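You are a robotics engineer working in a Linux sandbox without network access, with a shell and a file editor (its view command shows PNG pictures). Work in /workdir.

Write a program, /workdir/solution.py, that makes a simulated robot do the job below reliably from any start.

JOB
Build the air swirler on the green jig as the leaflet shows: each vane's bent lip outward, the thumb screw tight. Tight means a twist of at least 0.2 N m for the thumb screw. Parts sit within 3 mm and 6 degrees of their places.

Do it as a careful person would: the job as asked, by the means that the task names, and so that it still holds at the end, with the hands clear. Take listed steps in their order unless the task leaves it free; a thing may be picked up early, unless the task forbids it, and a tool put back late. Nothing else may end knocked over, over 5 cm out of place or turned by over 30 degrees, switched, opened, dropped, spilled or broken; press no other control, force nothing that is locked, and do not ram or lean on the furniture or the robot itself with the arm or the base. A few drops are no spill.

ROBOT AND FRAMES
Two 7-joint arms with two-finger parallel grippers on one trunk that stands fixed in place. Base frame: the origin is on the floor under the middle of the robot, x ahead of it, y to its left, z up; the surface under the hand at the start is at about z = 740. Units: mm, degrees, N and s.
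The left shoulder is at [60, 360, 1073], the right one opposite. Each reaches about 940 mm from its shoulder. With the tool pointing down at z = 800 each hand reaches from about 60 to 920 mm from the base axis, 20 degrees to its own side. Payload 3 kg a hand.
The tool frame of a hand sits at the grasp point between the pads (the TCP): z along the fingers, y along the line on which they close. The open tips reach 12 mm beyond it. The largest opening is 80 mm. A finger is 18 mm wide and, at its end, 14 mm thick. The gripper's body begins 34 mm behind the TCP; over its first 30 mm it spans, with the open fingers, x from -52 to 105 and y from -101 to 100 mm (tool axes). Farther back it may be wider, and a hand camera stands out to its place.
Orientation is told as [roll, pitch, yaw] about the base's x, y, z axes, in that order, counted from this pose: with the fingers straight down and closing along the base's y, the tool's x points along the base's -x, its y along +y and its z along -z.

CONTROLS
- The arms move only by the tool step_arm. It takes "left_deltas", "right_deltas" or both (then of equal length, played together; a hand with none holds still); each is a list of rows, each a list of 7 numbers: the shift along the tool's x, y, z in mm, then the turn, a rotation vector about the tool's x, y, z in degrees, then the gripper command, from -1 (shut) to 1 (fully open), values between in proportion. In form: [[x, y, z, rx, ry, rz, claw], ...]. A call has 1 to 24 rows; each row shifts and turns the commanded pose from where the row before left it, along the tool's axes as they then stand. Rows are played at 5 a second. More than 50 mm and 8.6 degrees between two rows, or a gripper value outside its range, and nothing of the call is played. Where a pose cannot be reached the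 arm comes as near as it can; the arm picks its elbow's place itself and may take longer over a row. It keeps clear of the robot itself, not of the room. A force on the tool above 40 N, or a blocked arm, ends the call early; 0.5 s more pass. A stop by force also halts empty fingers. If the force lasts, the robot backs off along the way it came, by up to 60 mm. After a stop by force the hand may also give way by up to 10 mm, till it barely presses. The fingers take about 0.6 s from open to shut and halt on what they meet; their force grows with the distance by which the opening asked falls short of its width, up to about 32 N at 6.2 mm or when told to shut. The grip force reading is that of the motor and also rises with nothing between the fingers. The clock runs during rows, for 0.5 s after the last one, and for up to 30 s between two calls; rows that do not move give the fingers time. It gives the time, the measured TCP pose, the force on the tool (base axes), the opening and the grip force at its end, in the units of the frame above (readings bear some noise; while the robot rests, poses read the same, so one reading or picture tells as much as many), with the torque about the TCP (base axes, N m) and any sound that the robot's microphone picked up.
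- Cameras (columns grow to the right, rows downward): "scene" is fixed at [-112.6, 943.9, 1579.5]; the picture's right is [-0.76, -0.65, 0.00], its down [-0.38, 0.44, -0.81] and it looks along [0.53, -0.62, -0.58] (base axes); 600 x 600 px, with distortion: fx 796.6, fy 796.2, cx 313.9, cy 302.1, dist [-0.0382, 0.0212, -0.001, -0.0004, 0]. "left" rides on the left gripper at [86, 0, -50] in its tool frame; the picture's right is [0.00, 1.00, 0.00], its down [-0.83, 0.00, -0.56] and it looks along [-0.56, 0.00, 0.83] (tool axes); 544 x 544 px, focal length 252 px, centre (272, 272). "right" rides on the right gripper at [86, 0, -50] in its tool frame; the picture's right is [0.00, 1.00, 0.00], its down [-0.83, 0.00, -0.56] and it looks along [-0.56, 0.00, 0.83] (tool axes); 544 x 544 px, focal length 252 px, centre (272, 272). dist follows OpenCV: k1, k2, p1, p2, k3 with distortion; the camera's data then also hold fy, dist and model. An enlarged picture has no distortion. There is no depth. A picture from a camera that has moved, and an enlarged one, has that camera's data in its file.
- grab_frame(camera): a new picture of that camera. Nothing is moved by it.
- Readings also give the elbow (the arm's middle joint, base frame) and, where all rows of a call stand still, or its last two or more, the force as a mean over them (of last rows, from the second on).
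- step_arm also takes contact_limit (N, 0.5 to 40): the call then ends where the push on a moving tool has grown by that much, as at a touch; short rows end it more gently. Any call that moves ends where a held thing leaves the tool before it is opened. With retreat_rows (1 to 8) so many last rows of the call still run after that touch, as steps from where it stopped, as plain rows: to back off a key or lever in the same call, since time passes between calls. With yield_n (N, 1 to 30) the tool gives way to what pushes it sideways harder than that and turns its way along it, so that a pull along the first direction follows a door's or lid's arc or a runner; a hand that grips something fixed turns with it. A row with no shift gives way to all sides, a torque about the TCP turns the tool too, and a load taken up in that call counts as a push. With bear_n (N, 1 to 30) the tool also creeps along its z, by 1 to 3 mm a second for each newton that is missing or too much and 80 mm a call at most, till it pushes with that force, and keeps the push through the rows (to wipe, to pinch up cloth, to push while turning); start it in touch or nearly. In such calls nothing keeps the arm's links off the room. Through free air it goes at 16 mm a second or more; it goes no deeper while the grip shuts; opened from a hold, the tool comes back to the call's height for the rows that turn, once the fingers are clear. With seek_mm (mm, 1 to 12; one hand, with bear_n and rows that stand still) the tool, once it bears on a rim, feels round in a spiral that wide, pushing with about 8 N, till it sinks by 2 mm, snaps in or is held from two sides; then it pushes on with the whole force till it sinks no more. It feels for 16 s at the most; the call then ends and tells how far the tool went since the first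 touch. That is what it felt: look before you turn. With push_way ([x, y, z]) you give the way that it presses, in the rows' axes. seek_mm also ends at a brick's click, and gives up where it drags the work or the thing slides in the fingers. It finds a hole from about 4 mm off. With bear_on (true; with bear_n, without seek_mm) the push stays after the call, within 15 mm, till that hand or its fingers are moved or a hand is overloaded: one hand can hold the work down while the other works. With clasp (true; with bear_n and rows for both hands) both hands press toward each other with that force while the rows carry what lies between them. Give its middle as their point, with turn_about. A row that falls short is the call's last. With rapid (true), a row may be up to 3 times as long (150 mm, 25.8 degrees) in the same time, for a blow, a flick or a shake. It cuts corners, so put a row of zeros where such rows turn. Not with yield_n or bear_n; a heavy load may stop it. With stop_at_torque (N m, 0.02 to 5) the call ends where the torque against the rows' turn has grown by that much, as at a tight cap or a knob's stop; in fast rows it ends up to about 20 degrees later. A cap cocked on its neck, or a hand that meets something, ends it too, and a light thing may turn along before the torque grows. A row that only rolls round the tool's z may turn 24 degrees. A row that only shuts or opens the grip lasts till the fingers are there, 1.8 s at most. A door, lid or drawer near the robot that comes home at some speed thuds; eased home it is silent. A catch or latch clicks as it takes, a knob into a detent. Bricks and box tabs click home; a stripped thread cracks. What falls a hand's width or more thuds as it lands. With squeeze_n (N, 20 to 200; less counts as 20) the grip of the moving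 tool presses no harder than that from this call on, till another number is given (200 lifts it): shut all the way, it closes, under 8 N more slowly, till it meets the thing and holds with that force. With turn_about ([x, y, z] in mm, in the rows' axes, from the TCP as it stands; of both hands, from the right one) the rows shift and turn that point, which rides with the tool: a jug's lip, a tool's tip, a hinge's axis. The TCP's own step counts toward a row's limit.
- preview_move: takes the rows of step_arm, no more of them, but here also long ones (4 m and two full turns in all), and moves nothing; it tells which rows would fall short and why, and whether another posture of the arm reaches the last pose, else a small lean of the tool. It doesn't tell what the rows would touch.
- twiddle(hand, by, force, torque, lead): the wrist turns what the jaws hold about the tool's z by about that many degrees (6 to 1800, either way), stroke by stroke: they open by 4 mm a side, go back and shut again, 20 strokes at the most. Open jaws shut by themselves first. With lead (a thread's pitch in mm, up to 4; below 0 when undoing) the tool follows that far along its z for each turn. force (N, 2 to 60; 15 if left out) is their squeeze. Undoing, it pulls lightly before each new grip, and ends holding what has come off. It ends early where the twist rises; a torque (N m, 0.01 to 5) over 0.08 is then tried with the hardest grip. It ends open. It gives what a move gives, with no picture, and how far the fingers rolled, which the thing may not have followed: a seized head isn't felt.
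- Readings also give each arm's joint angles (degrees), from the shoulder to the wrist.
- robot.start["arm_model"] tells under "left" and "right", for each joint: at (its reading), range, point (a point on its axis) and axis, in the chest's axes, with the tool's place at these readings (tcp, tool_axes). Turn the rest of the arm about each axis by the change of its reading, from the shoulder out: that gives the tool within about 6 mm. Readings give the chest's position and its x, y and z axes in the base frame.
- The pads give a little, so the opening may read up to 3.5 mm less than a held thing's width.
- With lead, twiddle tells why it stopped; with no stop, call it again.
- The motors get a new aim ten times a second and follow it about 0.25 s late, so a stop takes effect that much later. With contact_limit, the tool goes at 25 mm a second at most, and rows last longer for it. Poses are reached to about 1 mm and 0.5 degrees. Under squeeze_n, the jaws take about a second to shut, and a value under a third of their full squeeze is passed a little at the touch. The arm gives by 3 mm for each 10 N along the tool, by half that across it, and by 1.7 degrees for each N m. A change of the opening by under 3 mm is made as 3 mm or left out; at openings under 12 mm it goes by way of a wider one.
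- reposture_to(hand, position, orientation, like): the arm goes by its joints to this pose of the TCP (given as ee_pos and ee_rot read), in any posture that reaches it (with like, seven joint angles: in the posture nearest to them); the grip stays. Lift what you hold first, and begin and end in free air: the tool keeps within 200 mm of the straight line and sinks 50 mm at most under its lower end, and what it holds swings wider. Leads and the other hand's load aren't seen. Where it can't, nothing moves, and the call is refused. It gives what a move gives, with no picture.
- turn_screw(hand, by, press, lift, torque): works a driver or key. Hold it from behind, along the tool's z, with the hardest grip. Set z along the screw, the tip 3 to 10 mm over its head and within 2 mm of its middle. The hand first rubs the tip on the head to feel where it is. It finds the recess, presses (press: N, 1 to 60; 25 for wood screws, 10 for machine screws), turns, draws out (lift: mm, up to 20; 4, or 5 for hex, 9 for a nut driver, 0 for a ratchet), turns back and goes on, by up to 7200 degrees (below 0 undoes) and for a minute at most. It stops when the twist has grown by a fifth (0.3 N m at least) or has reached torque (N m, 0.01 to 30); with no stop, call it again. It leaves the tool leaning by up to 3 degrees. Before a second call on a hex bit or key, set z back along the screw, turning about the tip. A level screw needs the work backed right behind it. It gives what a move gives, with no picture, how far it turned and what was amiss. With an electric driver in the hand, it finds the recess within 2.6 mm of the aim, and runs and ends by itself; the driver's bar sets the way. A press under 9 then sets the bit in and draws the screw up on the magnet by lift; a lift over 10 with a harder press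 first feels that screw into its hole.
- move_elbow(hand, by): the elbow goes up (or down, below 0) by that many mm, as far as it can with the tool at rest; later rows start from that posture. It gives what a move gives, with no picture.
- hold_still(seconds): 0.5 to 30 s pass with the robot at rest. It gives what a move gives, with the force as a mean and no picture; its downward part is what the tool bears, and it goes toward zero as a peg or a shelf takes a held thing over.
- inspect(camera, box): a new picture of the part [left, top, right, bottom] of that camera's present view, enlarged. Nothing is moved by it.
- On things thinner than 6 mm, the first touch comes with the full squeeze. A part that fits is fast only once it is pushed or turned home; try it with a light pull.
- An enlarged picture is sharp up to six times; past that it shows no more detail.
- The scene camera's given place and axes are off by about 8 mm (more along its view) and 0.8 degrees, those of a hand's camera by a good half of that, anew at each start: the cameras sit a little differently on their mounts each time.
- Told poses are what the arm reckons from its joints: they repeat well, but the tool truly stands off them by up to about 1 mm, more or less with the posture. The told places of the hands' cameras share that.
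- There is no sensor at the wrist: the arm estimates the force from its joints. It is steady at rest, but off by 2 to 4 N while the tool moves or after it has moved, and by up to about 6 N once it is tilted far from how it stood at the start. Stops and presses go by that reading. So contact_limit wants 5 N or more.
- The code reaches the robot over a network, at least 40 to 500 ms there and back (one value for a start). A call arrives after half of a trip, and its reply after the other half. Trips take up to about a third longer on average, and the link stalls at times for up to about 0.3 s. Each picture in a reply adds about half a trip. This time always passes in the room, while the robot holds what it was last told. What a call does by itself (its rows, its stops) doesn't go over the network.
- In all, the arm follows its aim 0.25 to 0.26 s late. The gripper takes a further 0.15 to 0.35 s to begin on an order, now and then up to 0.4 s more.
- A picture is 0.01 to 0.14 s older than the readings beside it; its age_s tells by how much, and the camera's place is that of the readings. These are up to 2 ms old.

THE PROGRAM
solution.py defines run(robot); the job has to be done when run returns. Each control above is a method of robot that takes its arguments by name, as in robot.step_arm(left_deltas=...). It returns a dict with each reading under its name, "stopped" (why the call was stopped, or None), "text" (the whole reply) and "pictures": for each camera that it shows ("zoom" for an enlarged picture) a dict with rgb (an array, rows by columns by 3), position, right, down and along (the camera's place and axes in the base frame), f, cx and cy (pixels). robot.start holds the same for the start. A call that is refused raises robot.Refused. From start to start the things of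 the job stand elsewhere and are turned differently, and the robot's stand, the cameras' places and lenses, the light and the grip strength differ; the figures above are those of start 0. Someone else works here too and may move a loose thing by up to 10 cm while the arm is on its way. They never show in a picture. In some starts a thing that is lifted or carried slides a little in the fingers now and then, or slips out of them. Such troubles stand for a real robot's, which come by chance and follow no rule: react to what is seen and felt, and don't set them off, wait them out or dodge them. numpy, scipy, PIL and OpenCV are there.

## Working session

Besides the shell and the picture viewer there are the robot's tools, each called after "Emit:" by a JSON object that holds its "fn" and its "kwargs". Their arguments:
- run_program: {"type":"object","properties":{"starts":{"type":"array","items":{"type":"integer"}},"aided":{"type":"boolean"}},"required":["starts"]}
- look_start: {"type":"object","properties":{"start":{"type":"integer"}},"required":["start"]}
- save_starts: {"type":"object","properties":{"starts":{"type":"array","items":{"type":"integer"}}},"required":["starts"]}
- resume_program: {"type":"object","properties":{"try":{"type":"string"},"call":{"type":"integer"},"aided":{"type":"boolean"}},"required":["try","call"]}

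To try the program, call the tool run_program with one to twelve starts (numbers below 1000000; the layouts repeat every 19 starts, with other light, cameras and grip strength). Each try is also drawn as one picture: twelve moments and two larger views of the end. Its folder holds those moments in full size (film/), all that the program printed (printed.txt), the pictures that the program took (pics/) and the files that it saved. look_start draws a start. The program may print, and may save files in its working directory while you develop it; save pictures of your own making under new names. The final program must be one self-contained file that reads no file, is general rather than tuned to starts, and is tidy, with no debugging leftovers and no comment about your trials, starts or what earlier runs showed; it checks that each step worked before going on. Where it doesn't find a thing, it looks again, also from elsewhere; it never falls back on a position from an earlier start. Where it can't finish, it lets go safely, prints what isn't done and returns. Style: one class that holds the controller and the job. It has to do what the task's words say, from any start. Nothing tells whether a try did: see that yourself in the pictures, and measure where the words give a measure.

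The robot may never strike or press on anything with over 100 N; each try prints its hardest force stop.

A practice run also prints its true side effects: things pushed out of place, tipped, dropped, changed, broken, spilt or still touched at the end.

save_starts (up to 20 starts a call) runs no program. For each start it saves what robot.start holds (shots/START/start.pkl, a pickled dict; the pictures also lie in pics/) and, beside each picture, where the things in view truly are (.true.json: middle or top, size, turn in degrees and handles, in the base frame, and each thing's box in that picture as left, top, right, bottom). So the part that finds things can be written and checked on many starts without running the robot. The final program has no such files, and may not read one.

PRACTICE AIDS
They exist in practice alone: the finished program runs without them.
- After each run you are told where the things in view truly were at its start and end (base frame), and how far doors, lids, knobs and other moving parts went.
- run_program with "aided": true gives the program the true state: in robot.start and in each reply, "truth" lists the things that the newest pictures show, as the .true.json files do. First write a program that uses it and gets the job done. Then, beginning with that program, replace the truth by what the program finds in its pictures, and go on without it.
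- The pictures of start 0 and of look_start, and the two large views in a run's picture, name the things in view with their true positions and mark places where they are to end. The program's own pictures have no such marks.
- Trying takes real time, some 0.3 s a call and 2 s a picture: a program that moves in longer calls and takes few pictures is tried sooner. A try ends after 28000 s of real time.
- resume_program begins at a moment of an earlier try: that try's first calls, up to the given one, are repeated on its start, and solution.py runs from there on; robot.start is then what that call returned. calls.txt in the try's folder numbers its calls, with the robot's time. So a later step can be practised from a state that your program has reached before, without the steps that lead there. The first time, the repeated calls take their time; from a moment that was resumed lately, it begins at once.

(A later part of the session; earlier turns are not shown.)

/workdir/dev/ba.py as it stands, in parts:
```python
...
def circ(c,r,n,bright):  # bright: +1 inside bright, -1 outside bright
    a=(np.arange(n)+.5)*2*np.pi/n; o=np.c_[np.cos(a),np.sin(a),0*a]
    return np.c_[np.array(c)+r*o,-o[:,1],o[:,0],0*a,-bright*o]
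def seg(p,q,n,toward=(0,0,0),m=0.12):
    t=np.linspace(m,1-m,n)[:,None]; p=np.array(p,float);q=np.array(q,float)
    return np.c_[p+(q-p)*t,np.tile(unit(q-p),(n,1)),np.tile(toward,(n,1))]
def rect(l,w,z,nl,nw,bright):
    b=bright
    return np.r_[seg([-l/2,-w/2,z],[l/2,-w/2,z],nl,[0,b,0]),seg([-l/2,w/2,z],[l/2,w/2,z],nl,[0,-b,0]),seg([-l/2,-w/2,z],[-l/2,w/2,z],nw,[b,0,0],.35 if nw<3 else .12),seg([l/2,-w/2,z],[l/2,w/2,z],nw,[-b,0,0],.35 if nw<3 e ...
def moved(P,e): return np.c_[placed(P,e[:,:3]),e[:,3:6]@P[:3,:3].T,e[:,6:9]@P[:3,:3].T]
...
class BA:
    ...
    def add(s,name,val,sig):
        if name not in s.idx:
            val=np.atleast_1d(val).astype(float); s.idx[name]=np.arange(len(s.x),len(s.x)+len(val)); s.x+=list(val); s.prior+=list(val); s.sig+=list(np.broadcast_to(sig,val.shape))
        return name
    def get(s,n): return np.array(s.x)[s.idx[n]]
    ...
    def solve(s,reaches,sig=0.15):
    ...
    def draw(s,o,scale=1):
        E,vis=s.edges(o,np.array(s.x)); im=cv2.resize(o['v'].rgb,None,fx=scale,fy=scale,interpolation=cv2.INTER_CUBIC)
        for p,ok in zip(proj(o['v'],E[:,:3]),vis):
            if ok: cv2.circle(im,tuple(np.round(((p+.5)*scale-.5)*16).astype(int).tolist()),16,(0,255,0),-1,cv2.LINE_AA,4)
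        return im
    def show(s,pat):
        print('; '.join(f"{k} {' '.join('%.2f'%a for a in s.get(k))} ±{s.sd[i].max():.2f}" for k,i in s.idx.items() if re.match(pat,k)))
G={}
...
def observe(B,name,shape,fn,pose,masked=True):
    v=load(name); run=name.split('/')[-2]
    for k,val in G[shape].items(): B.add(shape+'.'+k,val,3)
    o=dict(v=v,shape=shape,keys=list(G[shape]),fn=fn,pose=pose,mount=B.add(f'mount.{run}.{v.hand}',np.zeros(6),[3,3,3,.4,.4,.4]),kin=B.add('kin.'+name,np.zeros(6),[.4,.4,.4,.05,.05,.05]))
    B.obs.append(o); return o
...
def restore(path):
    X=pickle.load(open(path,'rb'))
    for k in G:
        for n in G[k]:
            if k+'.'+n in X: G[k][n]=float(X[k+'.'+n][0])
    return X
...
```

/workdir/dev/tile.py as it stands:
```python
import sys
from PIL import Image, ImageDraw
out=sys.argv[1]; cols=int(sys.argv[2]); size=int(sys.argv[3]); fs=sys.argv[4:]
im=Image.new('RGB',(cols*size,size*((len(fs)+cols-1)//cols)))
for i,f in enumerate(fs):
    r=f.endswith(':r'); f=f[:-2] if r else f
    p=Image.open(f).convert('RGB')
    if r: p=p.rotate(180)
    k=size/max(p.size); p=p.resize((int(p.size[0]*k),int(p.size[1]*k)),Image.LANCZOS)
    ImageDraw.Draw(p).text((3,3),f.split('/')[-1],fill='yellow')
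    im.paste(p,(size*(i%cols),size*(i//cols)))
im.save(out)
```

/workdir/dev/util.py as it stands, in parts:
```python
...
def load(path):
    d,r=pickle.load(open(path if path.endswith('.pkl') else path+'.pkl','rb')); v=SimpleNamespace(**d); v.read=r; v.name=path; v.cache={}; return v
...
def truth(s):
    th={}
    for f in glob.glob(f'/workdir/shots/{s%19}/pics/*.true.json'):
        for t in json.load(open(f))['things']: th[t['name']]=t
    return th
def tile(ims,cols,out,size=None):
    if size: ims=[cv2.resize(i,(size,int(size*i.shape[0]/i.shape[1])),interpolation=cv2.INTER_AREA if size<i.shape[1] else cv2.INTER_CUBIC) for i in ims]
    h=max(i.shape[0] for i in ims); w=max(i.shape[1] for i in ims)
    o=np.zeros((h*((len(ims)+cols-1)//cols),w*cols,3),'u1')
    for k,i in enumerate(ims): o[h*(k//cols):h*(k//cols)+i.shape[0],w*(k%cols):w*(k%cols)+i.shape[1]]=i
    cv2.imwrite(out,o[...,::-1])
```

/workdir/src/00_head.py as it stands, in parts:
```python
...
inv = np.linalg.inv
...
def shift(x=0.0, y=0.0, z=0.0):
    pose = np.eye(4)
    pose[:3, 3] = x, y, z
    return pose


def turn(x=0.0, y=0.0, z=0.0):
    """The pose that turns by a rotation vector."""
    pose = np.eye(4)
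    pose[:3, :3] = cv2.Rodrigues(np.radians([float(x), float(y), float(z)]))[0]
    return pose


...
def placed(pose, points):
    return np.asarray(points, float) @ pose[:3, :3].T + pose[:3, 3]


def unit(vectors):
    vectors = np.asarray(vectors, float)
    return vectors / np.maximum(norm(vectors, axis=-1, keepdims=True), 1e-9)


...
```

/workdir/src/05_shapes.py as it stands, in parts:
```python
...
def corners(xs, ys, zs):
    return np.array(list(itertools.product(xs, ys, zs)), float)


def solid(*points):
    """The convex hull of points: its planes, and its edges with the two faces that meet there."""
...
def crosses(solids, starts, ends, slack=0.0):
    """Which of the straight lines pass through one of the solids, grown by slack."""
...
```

View /workdir/pics/a.png

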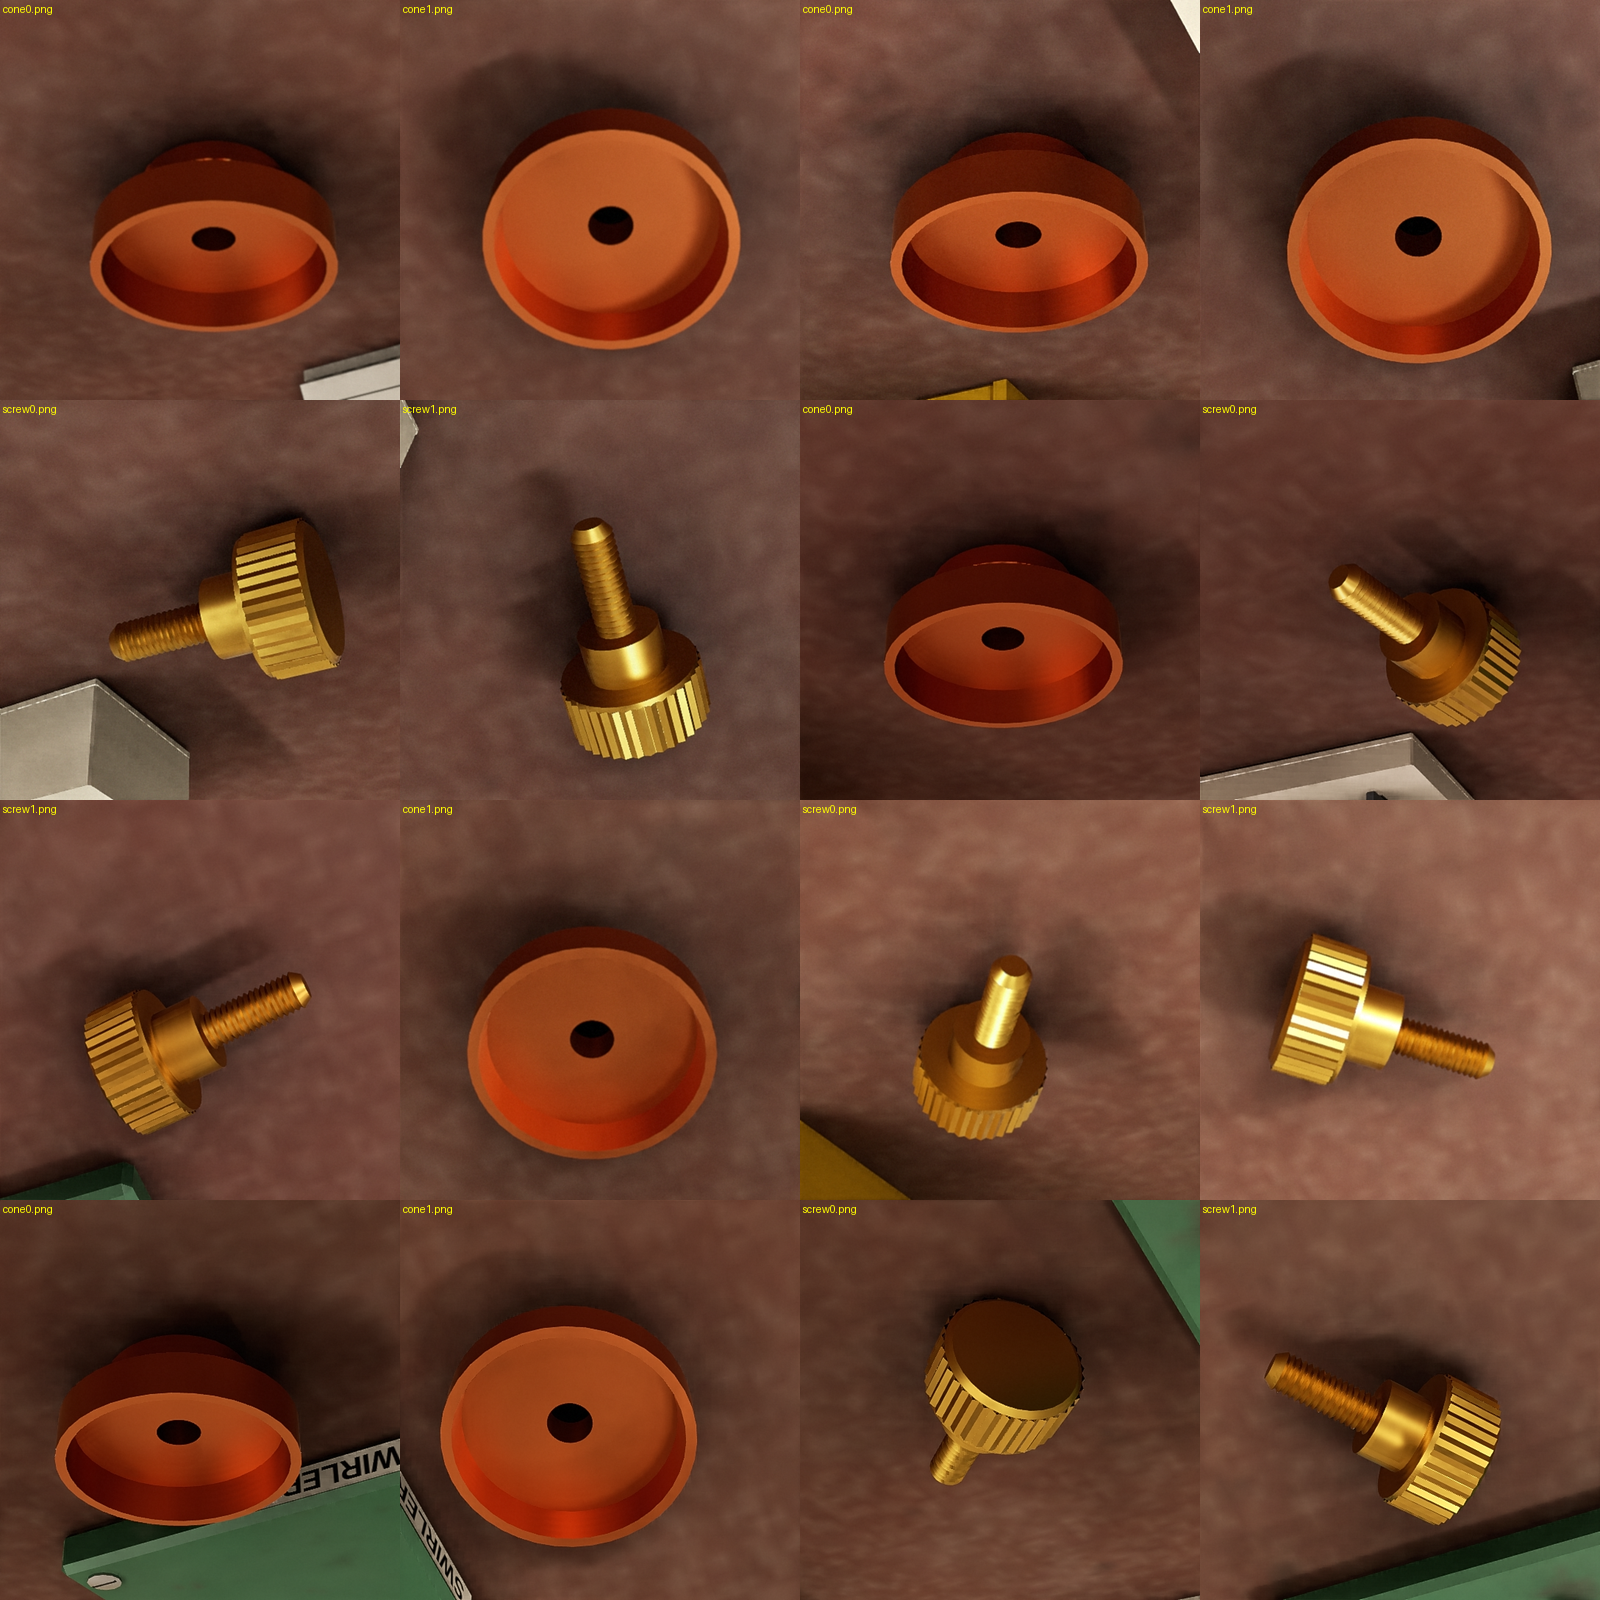

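```bash
cd /workdir/dev; cat g4.py; cat g6.py; python3 -c "
from ba import *
X=restore('ba3.pkl')
for k in X:
    if k.startswith('mount'): print(k,np.round(X[k],2))
for s in (0,1,5,8,11):
    T=truth(s)
    for n in ('flame cone','thumb screw','vane comb'): print(s,n,{k:v for k,v in T.get(n,{}).items() if k not in('box','name')})
print([ (n,T[n]['centre'],T[n]['yaw']) for n in T if 'vane' in n])
"
```

```text
from ba import *
X=pickle.load(open('/tmp/ba1.pkl','rb'))
B=BA(); JJ={0:(636,23),1:(658,119),5:(598,12),8:(656,73),11:(642,1)}
for k in ('back','shroud'):
    for n in G[k]: G[k][n]=float(X[k+'.'+n][0])
B.add('back.R',65.5,.02)
def green(v,c):
    o,X=ortho(v,c,750,120,1.); o=o.astype(float); m=((o[...,1]>o[...,0]*1.15)&(o[...,1]>o[...,2]*1.05))
    l,k=ndimage.label(m); m=l==l[120,120]; r=cv2.minAreaRect(X[m][:,:2].astype('f4')); return r[0],wrapped(r[2],90)
G['jig']=dict(sx=64,sy=69,sr=4.8,sz=12,py=56.4,pz=21,pr=2.2,hx=72,hy=77,hz=10)
for s in JJ:
    T=truth(s); run=f'/workdir/runs/007_start{s}'
    m=B.add(f'mount.007_start{s}.left',np.zeros(6),[4,4,12,.4,.4,.4]); 
    for i,a in zip(B.idx[m],X[m]): B.x[i]=a
    for k,key,fn in (('back','back plate',back),('shroud','shroud plate',shroud)):
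        p=B.add(f'pose.{k}{s}',[*T[key]['centre'][:2],740,0,0,T[key]['yaw']],[.35,.35,.01,.001,.001,.4])
        for i,a in zip(B.idx[p],X[p]): B.x[i]=a
        for f in sorted(glob.glob(f'{run}/{k}?.pkl')):
            o=observe(B,f,k,fn,p)
            for i,a in zip(B.idx[o['kin']],X[o['kin']]): B.x[i]=a
B.solve([.4,.4]); 
C=BA()
for k in B.idx:
    if k.startswith('mount'): C.add(k,B.get(k),.01)
for s in JJ:
    run=f'/workdir/runs/007_start{s}'
    v=load(run+'/jig_l1'); v.camera=v.tool@MOUNT@P6(B.get(f'mount.007_start{s}.left')); c,a=green(v,JJ[s])
    p=C.add(f'pose.jig{s}',[*c,740,0,0,a],[5,5,.01,.001,.001,4])
    for f in sorted(glob.glob(f'{run}/jig_l?.pkl')): observe(C,f,'jig',jig,p)
    for f in sorted(glob.glob(f'{run}/fin_left*.pkl')): observe(C,f,'fin',fin,None)
C.solve([4,4,3,3,2,2,1.5,1,1,.6,.6,.4,.4]); C.show('jig|fin'); C.show('pose')
for k in ('jig','fin'):
    for n in G[k]: G[k][n]=float(C.get(k+'.'+n)[0])
for o in C.obs:
    if o['pose']: B.add(o['pose'],C.get(o['pose']),[5,5,.01,.001,.001,4])
    o2=observe(B,o['v'].name,o['shape'],o['fn'],o['pose'])
B.solve([1,1,.6,.6,.4,.4,.3]); B.show('back|shroud|jig|fin'); B.show('mount'); B.show('pose.jig')
K=np.array([B.get(k) for k in B.idx if k.startswith('kin') and 'fin' not in k]); print('kin rms',K.std(0).round(3))
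for sh in G: print(sh,[round(float(np.median(np.abs(o['r']))),2) for o in B.obs if o['shape']==sh])
pickle.dump({k:B.get(k) for k in B.idx},open('/tmp/ba2.pkl','wb'))
J=[o for o in B.obs if o['shape']=='jig'];F=[o for o in B.obs if o['shape']=='fin']
tile([B.draw(o) for o in (J[0],J[7],J[12],F[6],F[7],F[11])],3,'/tmp/a.png')
from ba import *
X=restore('/workdir/dev/ba3.pkl')
ims=[]
# rectify side views onto the vane's mid-plane (tool y=0 of the right hand)
for n,ax in (('side',0),('side2',1)):
    v=load_old(f'/workdir/runs/003_start0/{n}.pkl','left',80); v.camera=v.tool@MOUNT@P6(X['mount.007_start0.left'])
    r=v.read; T=shift(*r['right_ee_pos']); T[:3,:3]=Rotation.from_euler('xyz',r['right_ee_rot'],degrees=True).as_matrix(); T=T@DOWN
    g=np.arange(-32,32,.08); P=np.zeros((len(g),len(g),3)); P[...,ax]=g[None,:]; P[...,2]=g[:,None]+12
    if ax: P[...,0]=-8
    p=proj(v,placed(T,P)).astype('f4'); im=cv2.remap((255*(v.rgb/255.)**.6).astype('u1'),p[...,0],p[...,1],cv2.INTER_CUBIC)
    for a in range(-30,31,5):
        i=int((a+32)/.08); im[::4,i]=(0,255,0); cv2.putText(im,str(a),(i,12),0,.4,(255,255,0))
    for a in range(-15,45,5):
        i=int((a-12+32)/.08); im[i,::4]=(0,255,0); cv2.putText(im,str(a),(0,i),0,.4,(255,255,0))
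    ims.append(im)
tile(ims,2,'/tmp/a.png')
mount.007_start0.left [-0.21 -1.88 14.5   0.26  0.    0.21]
mount.007_start0.right [-2.51 -1.75 -3.6  -0.26 -0.27 -0.25]
mount.007_start1.left [ 3.38 -1.88  0.47 -0.02 -0.11  0.07]
mount.007_start1.right [-2.74  0.28  2.04  0.42  0.04 -0.02]
mount.007_start5.left [-0.56 -1.91 -7.77 -0.48 -0.43  0.05]
mount.007_start5.right [ 0.98 -2.25 -9.39  0.13  0.02  0.75]
mount.007_start8.left [-1.35  4.93 -1.18  0.38  0.09  0.12]
mount.007_start8.right [ 3.17  1.12 -4.09 -0.01  0.29  0.1 ]
mount.007_start11.left [ 0.31  3.93 -7.32 -0.1   0.08 -0.72]
mount.007_start11.right [ -1.57  -2.46 -12.33  -0.2   -0.05   0.31]
0 flame cone {'centre': [773.0, -108.0, 750.0], 'size': [49.0, 49.0, 21.0], 'yaw': -2.0, 'tilt': 0, 'foot_top_z': [740.0, 761.0]}
0 thumb screw {'centre': [793.0, 106.0, 754.0], 'size': [27.0, 27.0, 44.0], 'yaw': -111.0, 'tilt': 90, 'foot_top_z': [740.0, 767.0]}
0 vane comb {'centre': [518.0, -194.0, 745.0], 'size': [216.0, 52.0, 11.0], 'yaw': -65.0, 'tilt': 0, 'foot_top_z': [740.0, 751.0]}
1 flame cone {'centre': [761.0, -223.0, 750.0], 'size': [49.0, 49.0, 21.0], 'yaw': 27.0, 'tilt': 0, 'foot_top_z': [740.0, 761.0]}
1 thumb screw {'centre': [676.0, -84.0, 754.0], 'size': [27.0, 27.0, 44.0], 'yaw': -96.0, 'tilt': 90, 'foot_top_z': [740.0, 767.0]}
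1 vane comb {'centre': [491.0, -77.0, 745.0], 'size': [216.0, 52.0, 11.0], 'yaw': -126.0, 'tilt': 0, 'foot_top_z': [740.0, 751.0]}
5 flame cone {'centre': [430.0, 19.0, 750.0], 'size': [49.0, 49.0, 21.0], 'yaw': -26.0, 'tilt': 0, 'foot_top_z': [740.0, 761.0]}
5 thumb screw {'centre': [768.0, -294.0, 754.0], 'size': [27.0, 27.0, 44.0], 'yaw': 139.0, 'tilt': 90, 'foot_top_z': [740.0, 767.0]}
5 vane comb {'centre': [588.0, -196.0, 745.0], 'size': [216.0, 52.0, 11.0], 'yaw': -90.0, 'tilt': 0, 'foot_top_z': [740.0, 751.0]}
8 flame cone {'centre': [539.0, 57.0, 750.0], 'size': [49.0, 49.0, 21.0], 'yaw': 8.0, 'tilt': 0, 'foot_top_z': [740.0, 761.0]}
8 thumb screw {'centre': [675.0, -51.0, 754.0], 'size': [27.0, 27.0, 44.0], 'yaw': -50.0, 'tilt': 90, 'foot_top_z': [740.0, 767.0]}
8 vane comb {'centre': [490.0, -162.0, 745.0], 'size': [216.0, 52.0, 11.0], 'yaw': -125.0, 'tilt': 0, 'foot_top_z': [740.0, 751.0]}
11 flame cone {'centre': [886.0, -250.0, 750.0], 'size': [49.0, 49.0, 21.0], 'yaw': 16.0, 'tilt': 0, 'foot_top_z': [740.0, 761.0]}
11 thumb screw {'centre': [548.0, -89.0, 754.0], 'size': [27.0, 27.0, 44.0], 'yaw': -172.0, 'tilt': 90, 'foot_top_z': [740.0, 767.0]}
11 vane comb {'centre': [623.0, -233.0, 745.0], 'size': [216.0, 52.0, 11.0], 'yaw': -97.0, 'tilt': 0, 'foot_top_z': [740.0, 751.0]}
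[('swirl vane', [617.0, -320.0, 769.0], -7.0), ('vane comb', [623.0, -233.0, 745.0], -97.0)]
```

```bash
cd /workdir/dev; cat > g7.py <<'E'
from ba import *
X=restore('ba3.pkl')
G['vane']=dict(t=1.5,x0=-15,x1=12,H=36,L=11.5,A=33,w=5.5,c=0,h=4.5,h2=7,w2=4.6,t2=.5)
def vsol(g):
    lip=shift(g.x1)@turn(z=g.A)
    return [corners([g.x0,g.x1],[-g.t,g.t],[0,g.H]),placed(lip,corners([0,g.L],[-g.t,g.t],[0,g.H])),np.r_[corners([g.c-g.w,g.c+g.w],[-g.t,g.t],[g.H,g.H+g.h]),corners([g.c-g.w2,g.c+g.w2],[-g.t2,g.t2],[g.H+g.h2])]]
def vane(g,eye,v):
    lip=shift(g.x1)@turn(z=g.A); E=[]
    for s in (-1,1):
        y=s*g.t
        E+=[seg([g.x0,y,1],[g.x0,y,g.H],8),seg([g.x0,y,g.H],[g.c-g.w,y,g.H],4),seg([g.c+g.w,y,g.H],[g.x1,y,g.H],3),seg([g.x0,y,0],[-11,y,0],2),
            moved(lip,np.r_[seg([0,y,g.H],[g.L,y,g.H],5),seg([g.L,y,1],[g.L,y,g.H],8),seg([1,y,0],[g.L,y,0],4)]),
            seg([g.c-g.w2,s*g.t2,g.H+g.h2],[g.c+g.w2,s*g.t2,g.H+g.h2],4)]
        for a in (-1,1): E+=[seg([g.c+a*g.w,y,g.H],[g.c+a*g.w,y,g.H+g.h],3),seg([g.c+a*g.w,y,g.H+g.h],[g.c+a*g.w2,s*g.t2,g.H+g.h2],2,m=.3)]
    E+=[seg([g.x0,-g.t,g.H],[g.x0,g.t,g.H],2,m=.3),moved(lip,seg([g.L,-g.t,g.H],[g.L,g.t,g.H],2,m=.3))]
    E=np.vstack(E)
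    key=tuple(np.round(list(vars(g).values()),1))
    if key not in CA: CA[key]=[solid(p+[0,dy,0]) for p in vsol(g) for dy in (-36,0,36)]
    return E,~crosses(CA[key],E[:,:3]+unit(eye-E[:,:3])*.5,eye,-0.05)
CA={}
G['comb']=dict(a=108,b=26,z=11,sw=1.9,sl=10.5,sy=0,p=90)
def comb(g,eye,v):
    E=rect(2*g.a,2*g.b,g.z,30,10,1)
    sol=[solid(corners([x-3,x+9],[-17,25],[11,55])) for x in np.arange(-90,91,36)] if 'c' not in CA else CA['c']; CA['c']=sol
    sol2=CA.setdefault('d',[solid(corners([x-9,x+3],[-17,25],[11,55])) for x in np.arange(-90,91,36)])
    return E,~crosses(sol+sol2,E[:,:3],eye)
G['cone']=dict(R=24.5,z=21,r=22.3,h=4.5,zf=12.5)
def cone(g,eye,v):
    E=np.r_[circ([0,0,g.z],g.R,40,1),circ([0,0,g.z],g.r,40,-1),circ([0,0,g.zf],g.h,16,-1)]
    vis=np.ones(len(E),bool); vis[40:80]=((eye-E[40:80,:3])[:,:2]*E[40:80,:2]).sum(1)<-900
    return E,vis
B=BA()
for s in (0,1,5,8,11):
    run=f'/workdir/runs/007_start{s}'; T=truth(s)
    m=B.add(f'mount.007_start{s}.right',X[f'mount.007_start{s}.right'],[.1,.1,.1,.05,.05,.05])
    c=T['vane comb']; p=B.add(f'pose.comb{s}',[*c['centre'][:2],740,0,0,c['yaw']],[.5,.5,.01,.001,.001,.5])
    P=shift(*c['centre'][:2],740)@turn(z=c['yaw'])
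    for f in sorted(glob.glob(f'{run}/comb?.pkl')):
        observe(B,f,'comb',comb,p)
    p=B.add(f'pose.cone{s}',[*T['flame cone']['centre'][:2],740,0,0,0],[.5,.5,.01,.001,.001,.001])
    for f in sorted(glob.glob(f'{run}/cone?.pkl')): observe(B,f,'cone',cone,p)
B.solve([2,2,1.5,1,1,.6,.4,.4]); B.show('comb|cone|pose')
for s in (0,1,5,8,11):
    run=f'/workdir/runs/007_start{s}'; q=B.get(f'pose.comb{s}'); P=shift(*q[:3])@turn(z=q[5])
    for end,fs in ((1,'123'),(-1,'5')):
        V=P@shift(90*end,-3,11)@turn(z=90)
        p=B.add(f'pose.vane{s}_{end}',[*V[:3,3],0,0,q[5]+90],[3,3,.05,.7,.3,1])
        for k in fs:
            if glob.glob(f'{run}/comb{k}.pkl'): observe(B,f'{run}/comb{k}.pkl','vane',vane,p)
J=[o for o in B.obs if o['shape']=='vane']
tile([B.draw(o) for o in J[:6]],3,'/workdir/pics/a.png')
pickle.dump({k:B.get(k) for k in B.idx},open('/tmp/ba4.pkl','wb'))
if len(sys.argv)>1:
    B.solve([2,1.5,1.5,1,1,.8,.6,.4,.4,.3,.3]); B.show('vane|comb')
    for s in (0,1,5,8,11):
        q=B.get(f'pose.comb{s}'); P=shift(*q[:3])@turn(z=q[5])
        for e in (1,-1):
            w=B.get(f'pose.vane{s}_{e}'); print(s,e,placed(inv(P),w[:3]).round(2),w[3:5].round(2),round(w[5]-q[5]-90,2))
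    tile([B.draw(o) for o in J[:6]],3,'/workdir/pics/a.png')
E
time python3 g7.py
```

```text
med res 0.017
pose.comb0 519.33 -194.48 740.00 -0.00 -0.00 -64.84 ±0.17; comb.a 108.40 ±0.08; comb.b 26.27 ±0.02; comb.z 11.17 ±0.18; comb.sw 1.90 ±3.00; comb.sl 10.50 ±3.00; comb.sy 0.00 ±3.00; comb.p 90.00 ±3.00; pose.cone0 774.15 -108.62 740.00 0.00 -0.00 0.00 ±0.27; cone.R 24.13 ±0.04; cone.z 21.15 ±0.24; cone.r 21.99 ±0.04; cone.h 4.41 ±0.02; cone.zf 13.12 ±0.25; pose.comb1 490.14 -76.57 740.00 -0.00 0.00 -125.63 ±0.20; pose.cone1 760.41 -222.39 740.00 0.00 -0.00 -0.00 ±0.27; pose.comb5 588.40 -195.37 740.00 -0.00 -0.00 -89.98 ±0.19; pose.cone5 429.91 19.17 740.00 -0.00 0.00 0.00 ±0.34; pose.comb8 490.16 -162.19 740.00 0.00 -0.00 -125.18 ±0.18; pose.cone8 540.04 56.39 740.00 0.00 -0.00 -0.00 ±0.27; pose.comb11 622.44 -232.72 740.00 0.00 0.00 -96.60 ±0.18; pose.cone11 885.47 -250.03 740.00 0.00 0.00 0.00 ±0.35
real	0m12.631s
user	0m12.777s
sys	0m0.148s
```

View /workdir/pics/a.png

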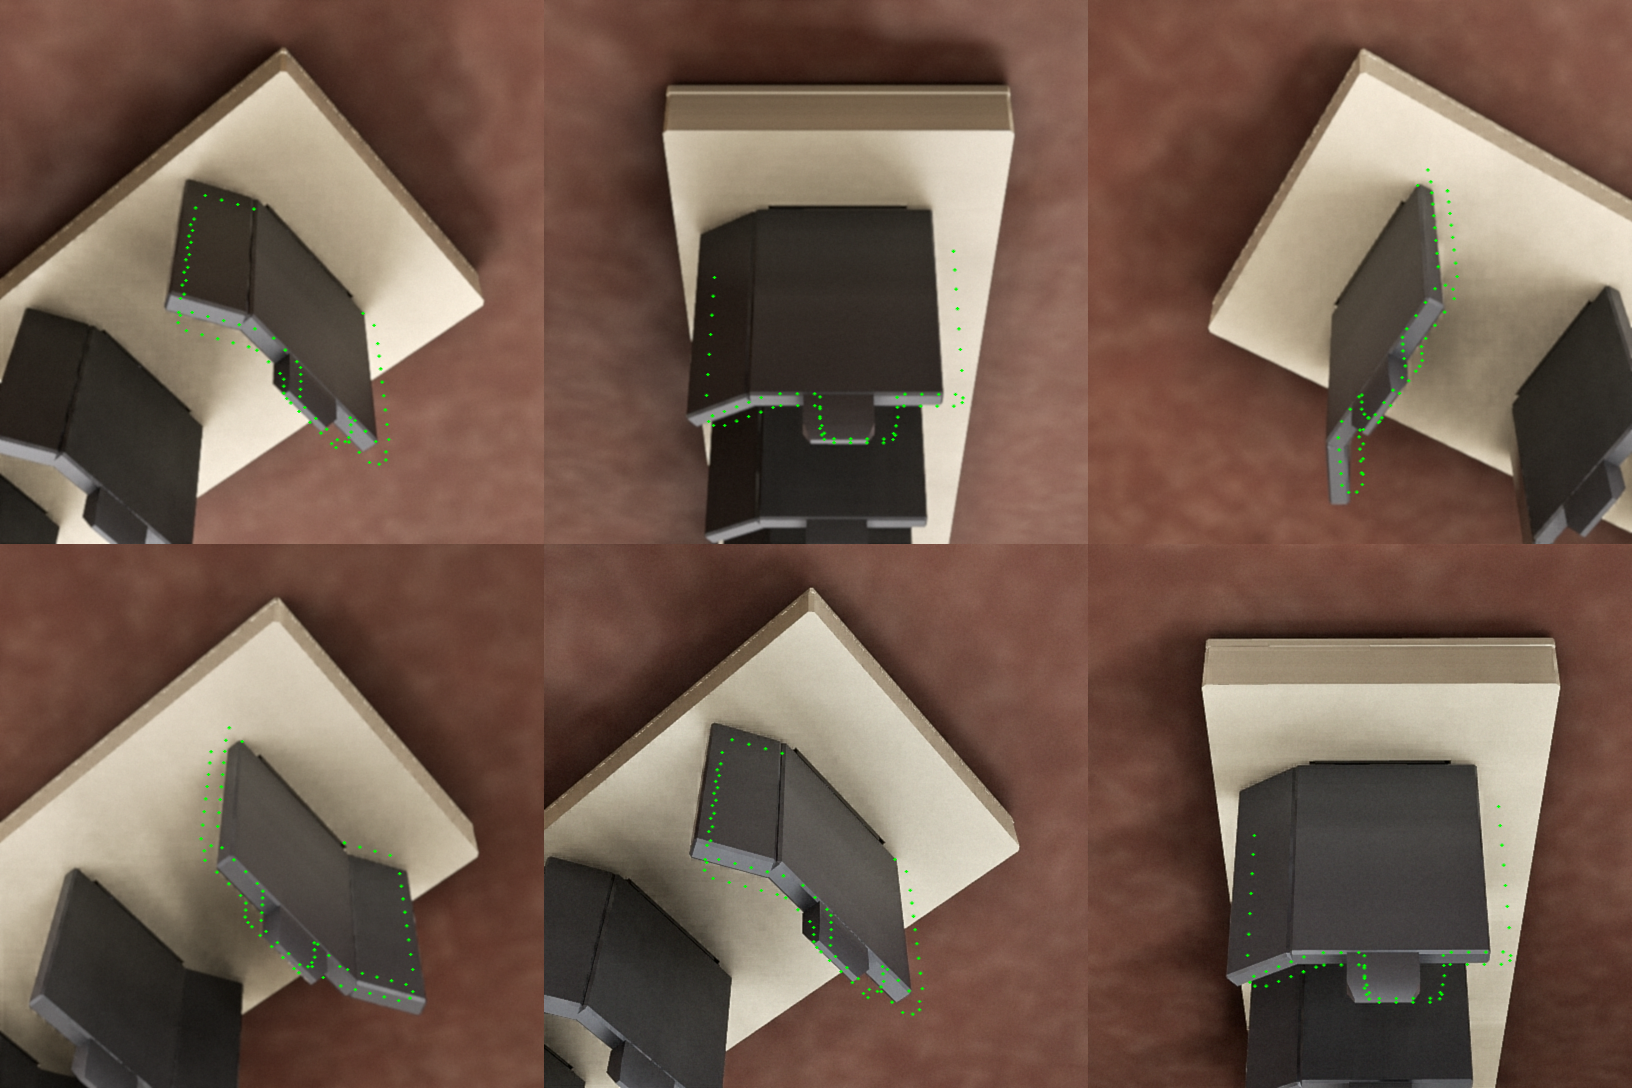

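```bash
cd /workdir/dev; sed -i 's/shift(90\*end,-3,11)/shift(90*end,0,11.1)/; s/^B=BA()/B=BA(); B.add("vane.c",0,.001)/; s/x0=-15,x1=12,H=36,L=11.5,A=33,w=5.5/x0=-14,x1=12.5,H=36,L=10.5,A=33,w=5/' g7.py; time python3 g7.py 1
```

```text
med res 0.017
pose.comb0 519.33 -194.48 740.00 -0.00 -0.00 -64.84 ±0.17; comb.a 108.40 ±0.08; comb.b 26.27 ±0.02; comb.z 11.17 ±0.18; comb.sw 1.90 ±3.00; comb.sl 10.50 ±3.00; comb.sy 0.00 ±3.00; comb.p 90.00 ±3.00; pose.cone0 774.15 -108.62 740.00 0.00 -0.00 0.00 ±0.27; cone.R 24.13 ±0.04; cone.z 21.15 ±0.24; cone.r 21.99 ±0.04; cone.h 4.41 ±0.02; cone.zf 13.12 ±0.25; pose.comb1 490.14 -76.57 740.00 -0.00 0.00 -125.63 ±0.20; pose.cone1 760.41 -222.39 740.00 0.00 -0.00 -0.00 ±0.27; pose.comb5 588.40 -195.37 740.00 -0.00 -0.00 -89.98 ±0.19; pose.cone5 429.91 19.17 740.00 -0.00 0.00 0.00 ±0.34; pose.comb8 490.16 -162.19 740.00 0.00 -0.00 -125.18 ±0.18; pose.cone8 540.04 56.39 740.00 0.00 -0.00 -0.00 ±0.27; pose.comb11 622.44 -232.72 740.00 0.00 0.00 -96.60 ±0.18; pose.cone11 885.47 -250.03 740.00 0.00 0.00 0.00 ±0.35
med res 0.035
vane.c 0.00 ±0.00; comb.a 108.43 ±0.06; comb.b 26.26 ±0.02; comb.z 10.89 ±0.11; comb.sw 1.90 ±3.00; comb.sl 10.50 ±3.00; comb.sy 0.00 ±3.00; comb.p 90.00 ±3.00; vane.t 1.49 ±0.01; vane.x0 -14.84 ±0.04; vane.x1 12.26 ±0.09; vane.H 35.52 ±0.09; vane.L 11.08 ±0.08; vane.A 32.14 ±0.31; vane.w 5.05 ±0.02; vane.h 5.17 ±0.10; vane.h2 7.46 ±0.04; vane.w2 3.91 ±0.06; vane.t2 0.44 ±0.02
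0 1 [90.39 -0.1  11.11] [-0.23  0.01] 0.32
0 -1 [-9.024e+01  6.000e-02  1.110e+01] [-0.07 -0.16] -0.08
1 1 [9.028e+01 7.000e-02 1.110e+01] [-0.03 -0.09] 0.08
1 -1 [-8.992e+01 -2.000e-02  1.110e+01] [0. 0.] 0.02
5 1 [90.26  0.1  11.1 ] [ 0.07 -0.18] 0.12
5 -1 [-90.18  -0.12  11.1 ] [-0.16 -0.05] -0.06
8 1 [90.29 -0.13 11.11] [ 0.13 -0.06] 0.09
8 -1 [-89.42   0.95  11.1 ] [-0.41  0.06] -0.66
11 1 [90.43 -0.22 11.1 ] [0.1  0.11] 0.2
11 -1 [-90.34  -0.34  11.1 ] [-0.16  0.04] -0.19
real	0m38.146s
user	0m38.380s
sys	0m0.164s
```

View /workdir/pics/a.png

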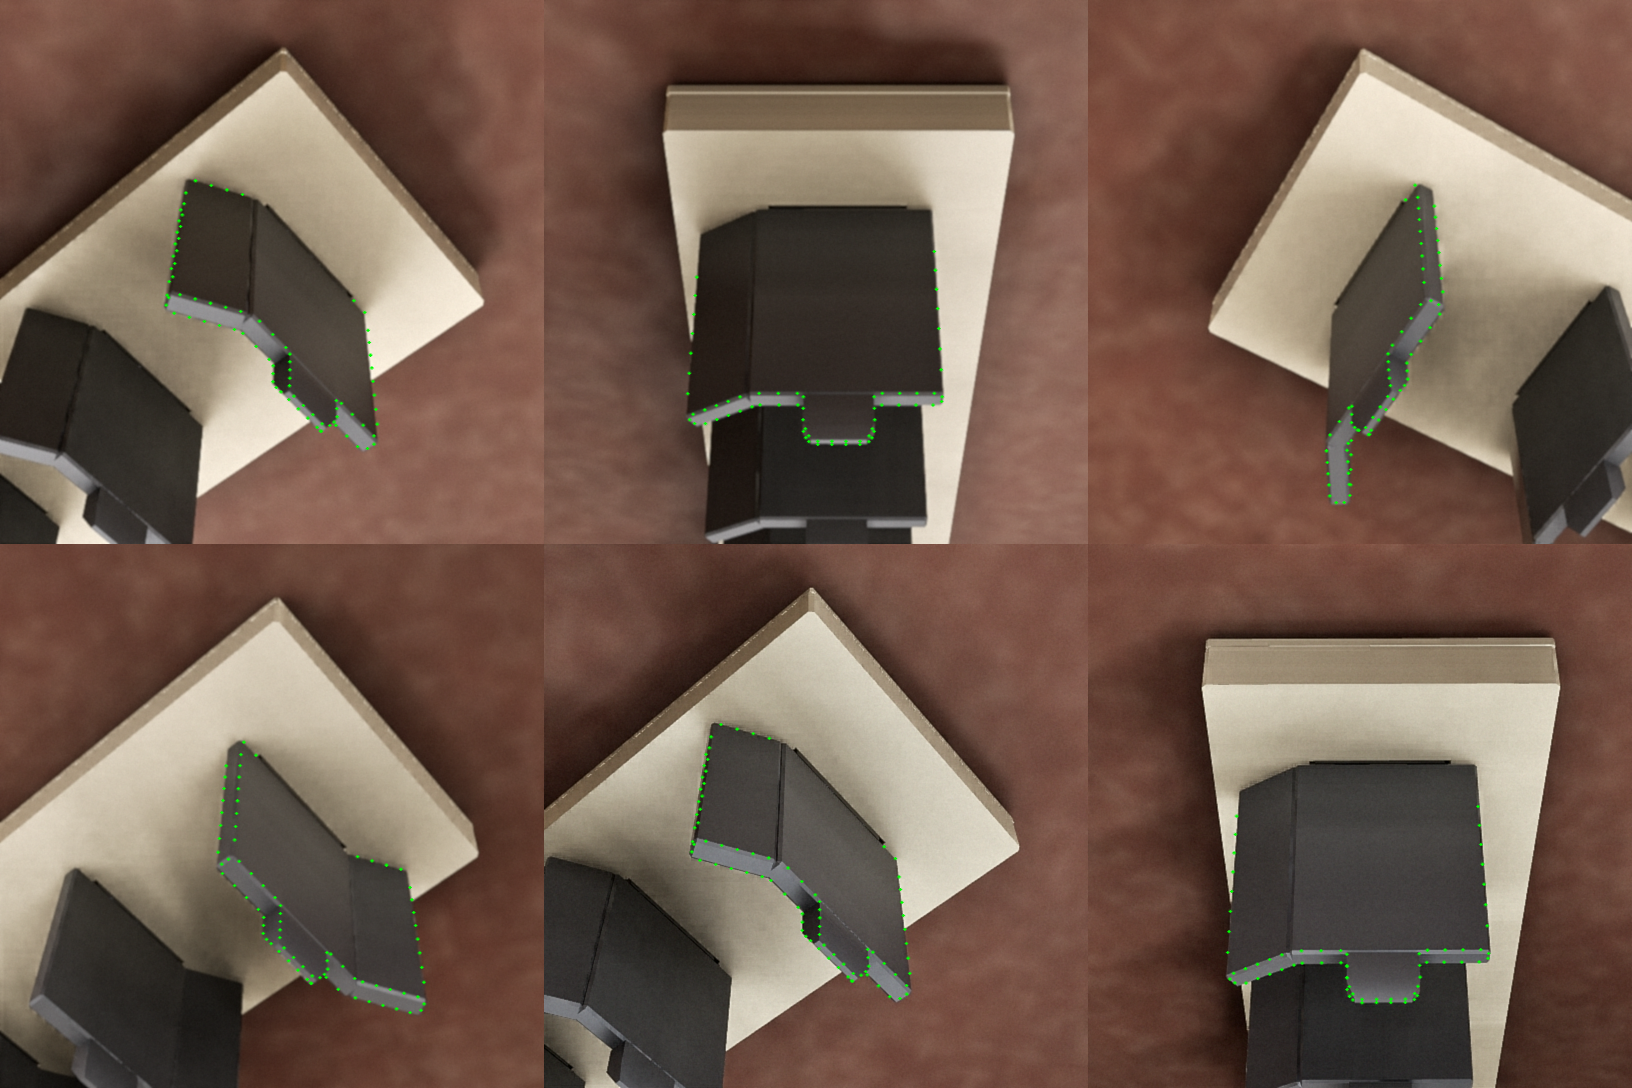

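```bash
cd /workdir/dev; python3 -c "
from util import *
for s in range(19):
    T=truth(s); st=pickle.load(open(f'/workdir/shots/{s}/start.pkl','rb'))
    o=[]
    for f in glob.glob(f'/workdir/shots/{s}/pics/*.true.json'):
        for t in json.load(open(f))['things']:
            if any(k in t['name'] for k in ('leaf','bin','sheet')): o.append((t['name'][:8],*map(int,t['centre'][:2]),int(t['yaw'])))
    print(s,sorted(set(o)),np.round(st['left_ee_pos']).astype(int).tolist(),np.round(st['right_ee_pos']).astype(int).tolist(),np.round(st['left_ee_rot']).astype(int).tolist())
print([t for n,t in truth(0).items() if 'leaf' in n or 'bin' in n]); print(st['arm_model']['left']['range'])
"; ls ../runs/003_start0 ../runs/006_start13 ../runs/005_start0| tr '\n' ' '; cd ..; python3 dev/tile.py pics/a.png 3 544 shots/{0,4,6}/pics/*left.png shots/{0,4,6}/pics/*right.png
```

```text
0 [('swirler ', 941, 87, -86)] [678, 141, 1033] [438, -338, 1069] [0, 0, 0]
1 [] [582, 280, 1020] [586, -302, 1049] [0, 0, 0]
2 [] [533, 228, 1053] [582, -281, 1014] [0, 0, 0]
3 [] [574, 239, 1038] [515, -307, 1061] [0, 0, 0]
4 [] [571, 281, 1028] [574, -250, 1014] [0, 0, 0]
5 [('swirler ', 922, 48, -92)] [600, 159, 1051] [470, -281, 1015] [0, 0, 0]
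6 [] [537, 112, 983] [475, -325, 1052] [0, 0, 0]
7 [] [406, 61, 1075] [571, -341, 996] [0, 0, 0]
8 [('swirler ', 908, 58, -93)] [586, 264, 1032] [508, -210, 990] [0, 0, 0]
9 [('swirler ', 1001, 34, -98)] [673, 107, 1060] [486, -397, 1065] [0, 0, 0]
10 [] [535, 191, 1037] [573, -396, 1088] [0, 0, 0]
11 [('swirler ', 924, 82, -81)] [569, 123, 1007] [464, -339, 1049] [0, 0, 0]
12 [('swirler ', 932, 18, -89)] [643, 115, 1037] [500, -428, 1072] [0, 0, 0]
13 [] [523, 192, 1044] [577, -288, 986] [0, 0, 0]
14 [('swirler ', 909, 151, -91)] [556, 152, 1024] [449, -279, 1002] [0, 0, 0]
15 [('parts bi', 890, -350, -94), ('swirler ', 872, 154, -96)] [571, 223, 1056] [536, -333, 1008] [0, 0, 0]
16 [] [524, 292, 1091] [509, -170, 1017] [0, 0, 0]
17 [] [535, 211, 1081] [540, -264, 1009] [0, 0, 0]
18 [] [642, 214, 1064] [558, -263, 1037] [0, 0, 0]
[{'name': 'swirler leaflet', 'centre': [941.0, 87.0, 873.0], 'size': [420.0, 193.0, 265.0], 'yaw': -86.0, 'tilt': 0, 'foot_top_z': [740.0, 1005.0], 'box': [43, 278, 425, 544]}]
[[-164.0, 164.0], [-99.0, 99.0], [-164.0, 164.0], [6.0, 174.0], [-164.0, 164.0], [-33.0, 179.0], [-209.0, 119.0]]
../runs/003_start0: calls.txt film film.png held0.pkl held0.png held1.pkl held1.png held_full.pkl held_full.png pics pre.pkl pre.png pre2.pkl pre2.png printed.txt side.pkl side.png side2.pkl side2.png side2_big.pkl side2_big.png side3.pkl side3.png side_big.pkl side_big.png side_full.pkl side_full.png solution.py  ../runs/005_start0: calls.txt film film.png pics printed.txt solution.py  ../runs/006_start13: back0.pkl back0.png back1.pkl back1.png back2.pkl back2.png back3.pkl back3.png block0.pkl block0.png block1.pkl block1.png calls.txt comb0.pkl comb0.png comb1.pkl comb1.png comb2.pkl comb2.png comb3.pkl comb3.png comb4.pkl comb4.png film film.png fin_left_a.pkl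 fin_left_a.png fin_left_b.pkl fin_left_b.png fin_left_c.pkl fin_left_c.png fin_right_a.pkl fin_right_a.png fin_right_b.pkl fin_right_b.png fin_right_c.pkl fin_right_c.png jig_l0.pkl jig_l0.png jig_l1.pkl jig_l1.png jig_l2.pkl jig_l2.png jig_r0.pkl jig_r0.png jig_r1.pkl jig_r1.png pics printed.txt screw0.pkl screw0.png screw1.pkl screw1.png shroud0.pkl shroud0.png shroud1.pkl shroud1.png shroud2.pkl shroud2.png solution.py 
```

View /workdir/pics/a.png

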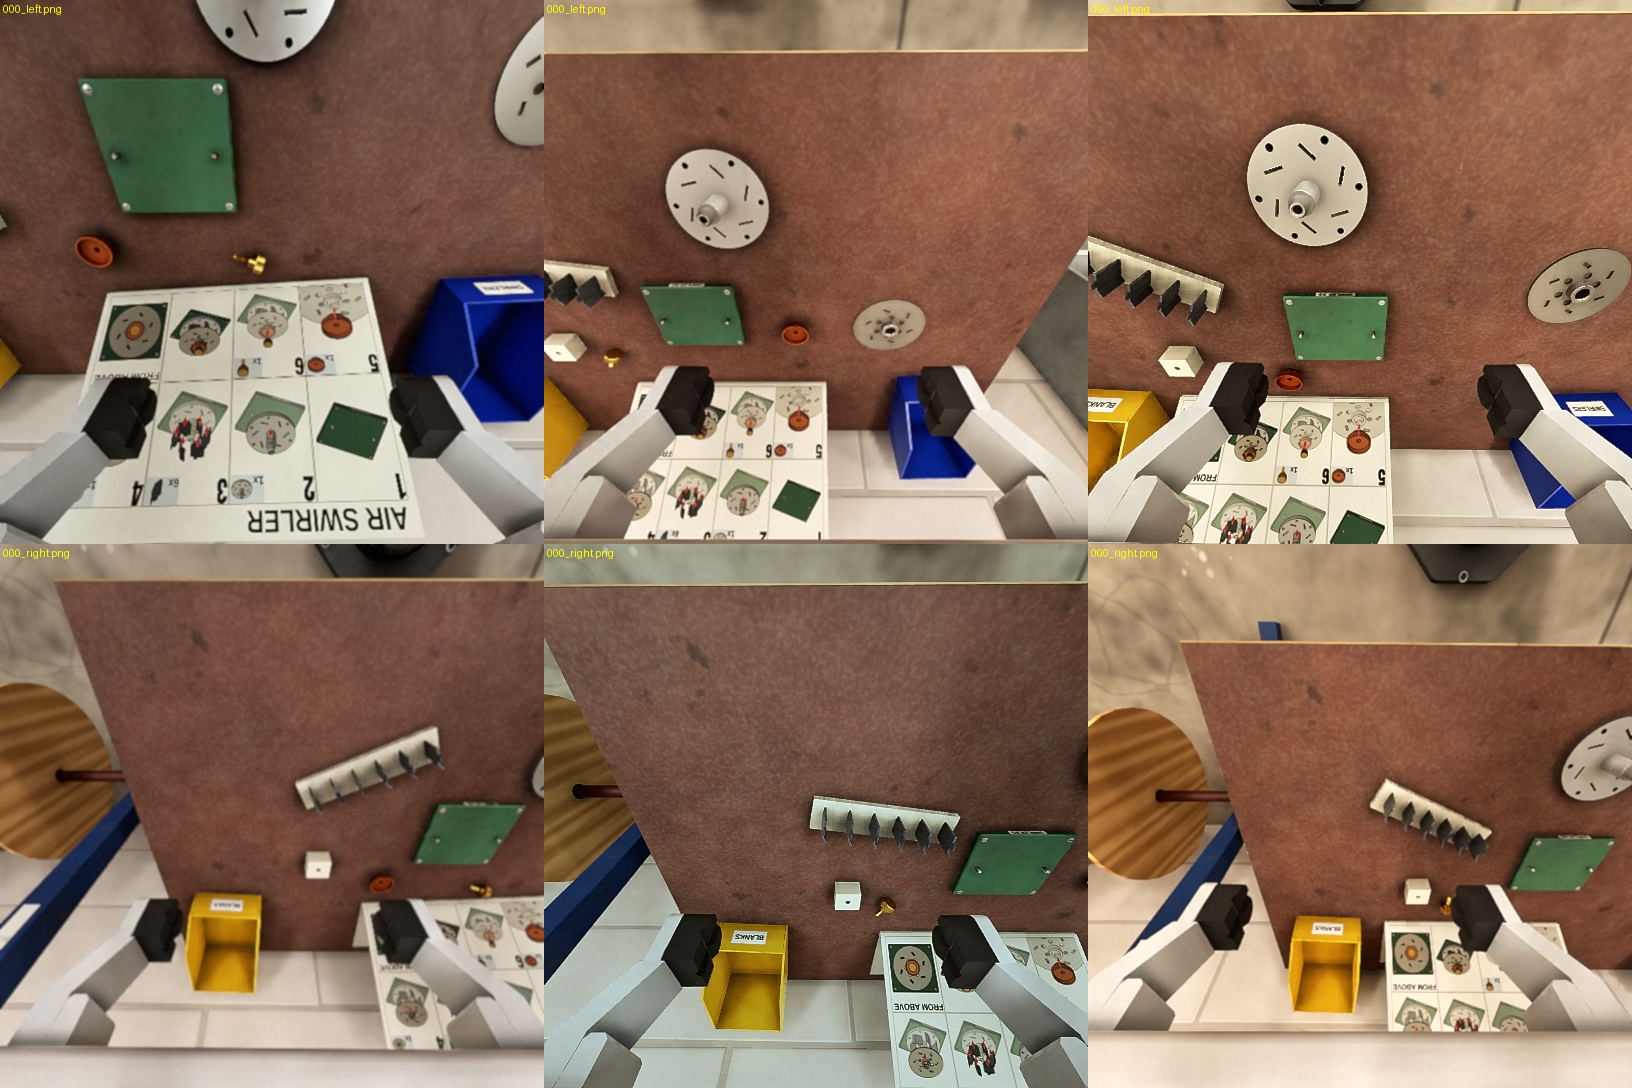

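```bash
cd /workdir; R=runs/003_start0; python3 dev/tile.py pics/a.png 3 500 $R/held0.png $R/held1.png $R/held_full.png
```

```text
(no output)
```

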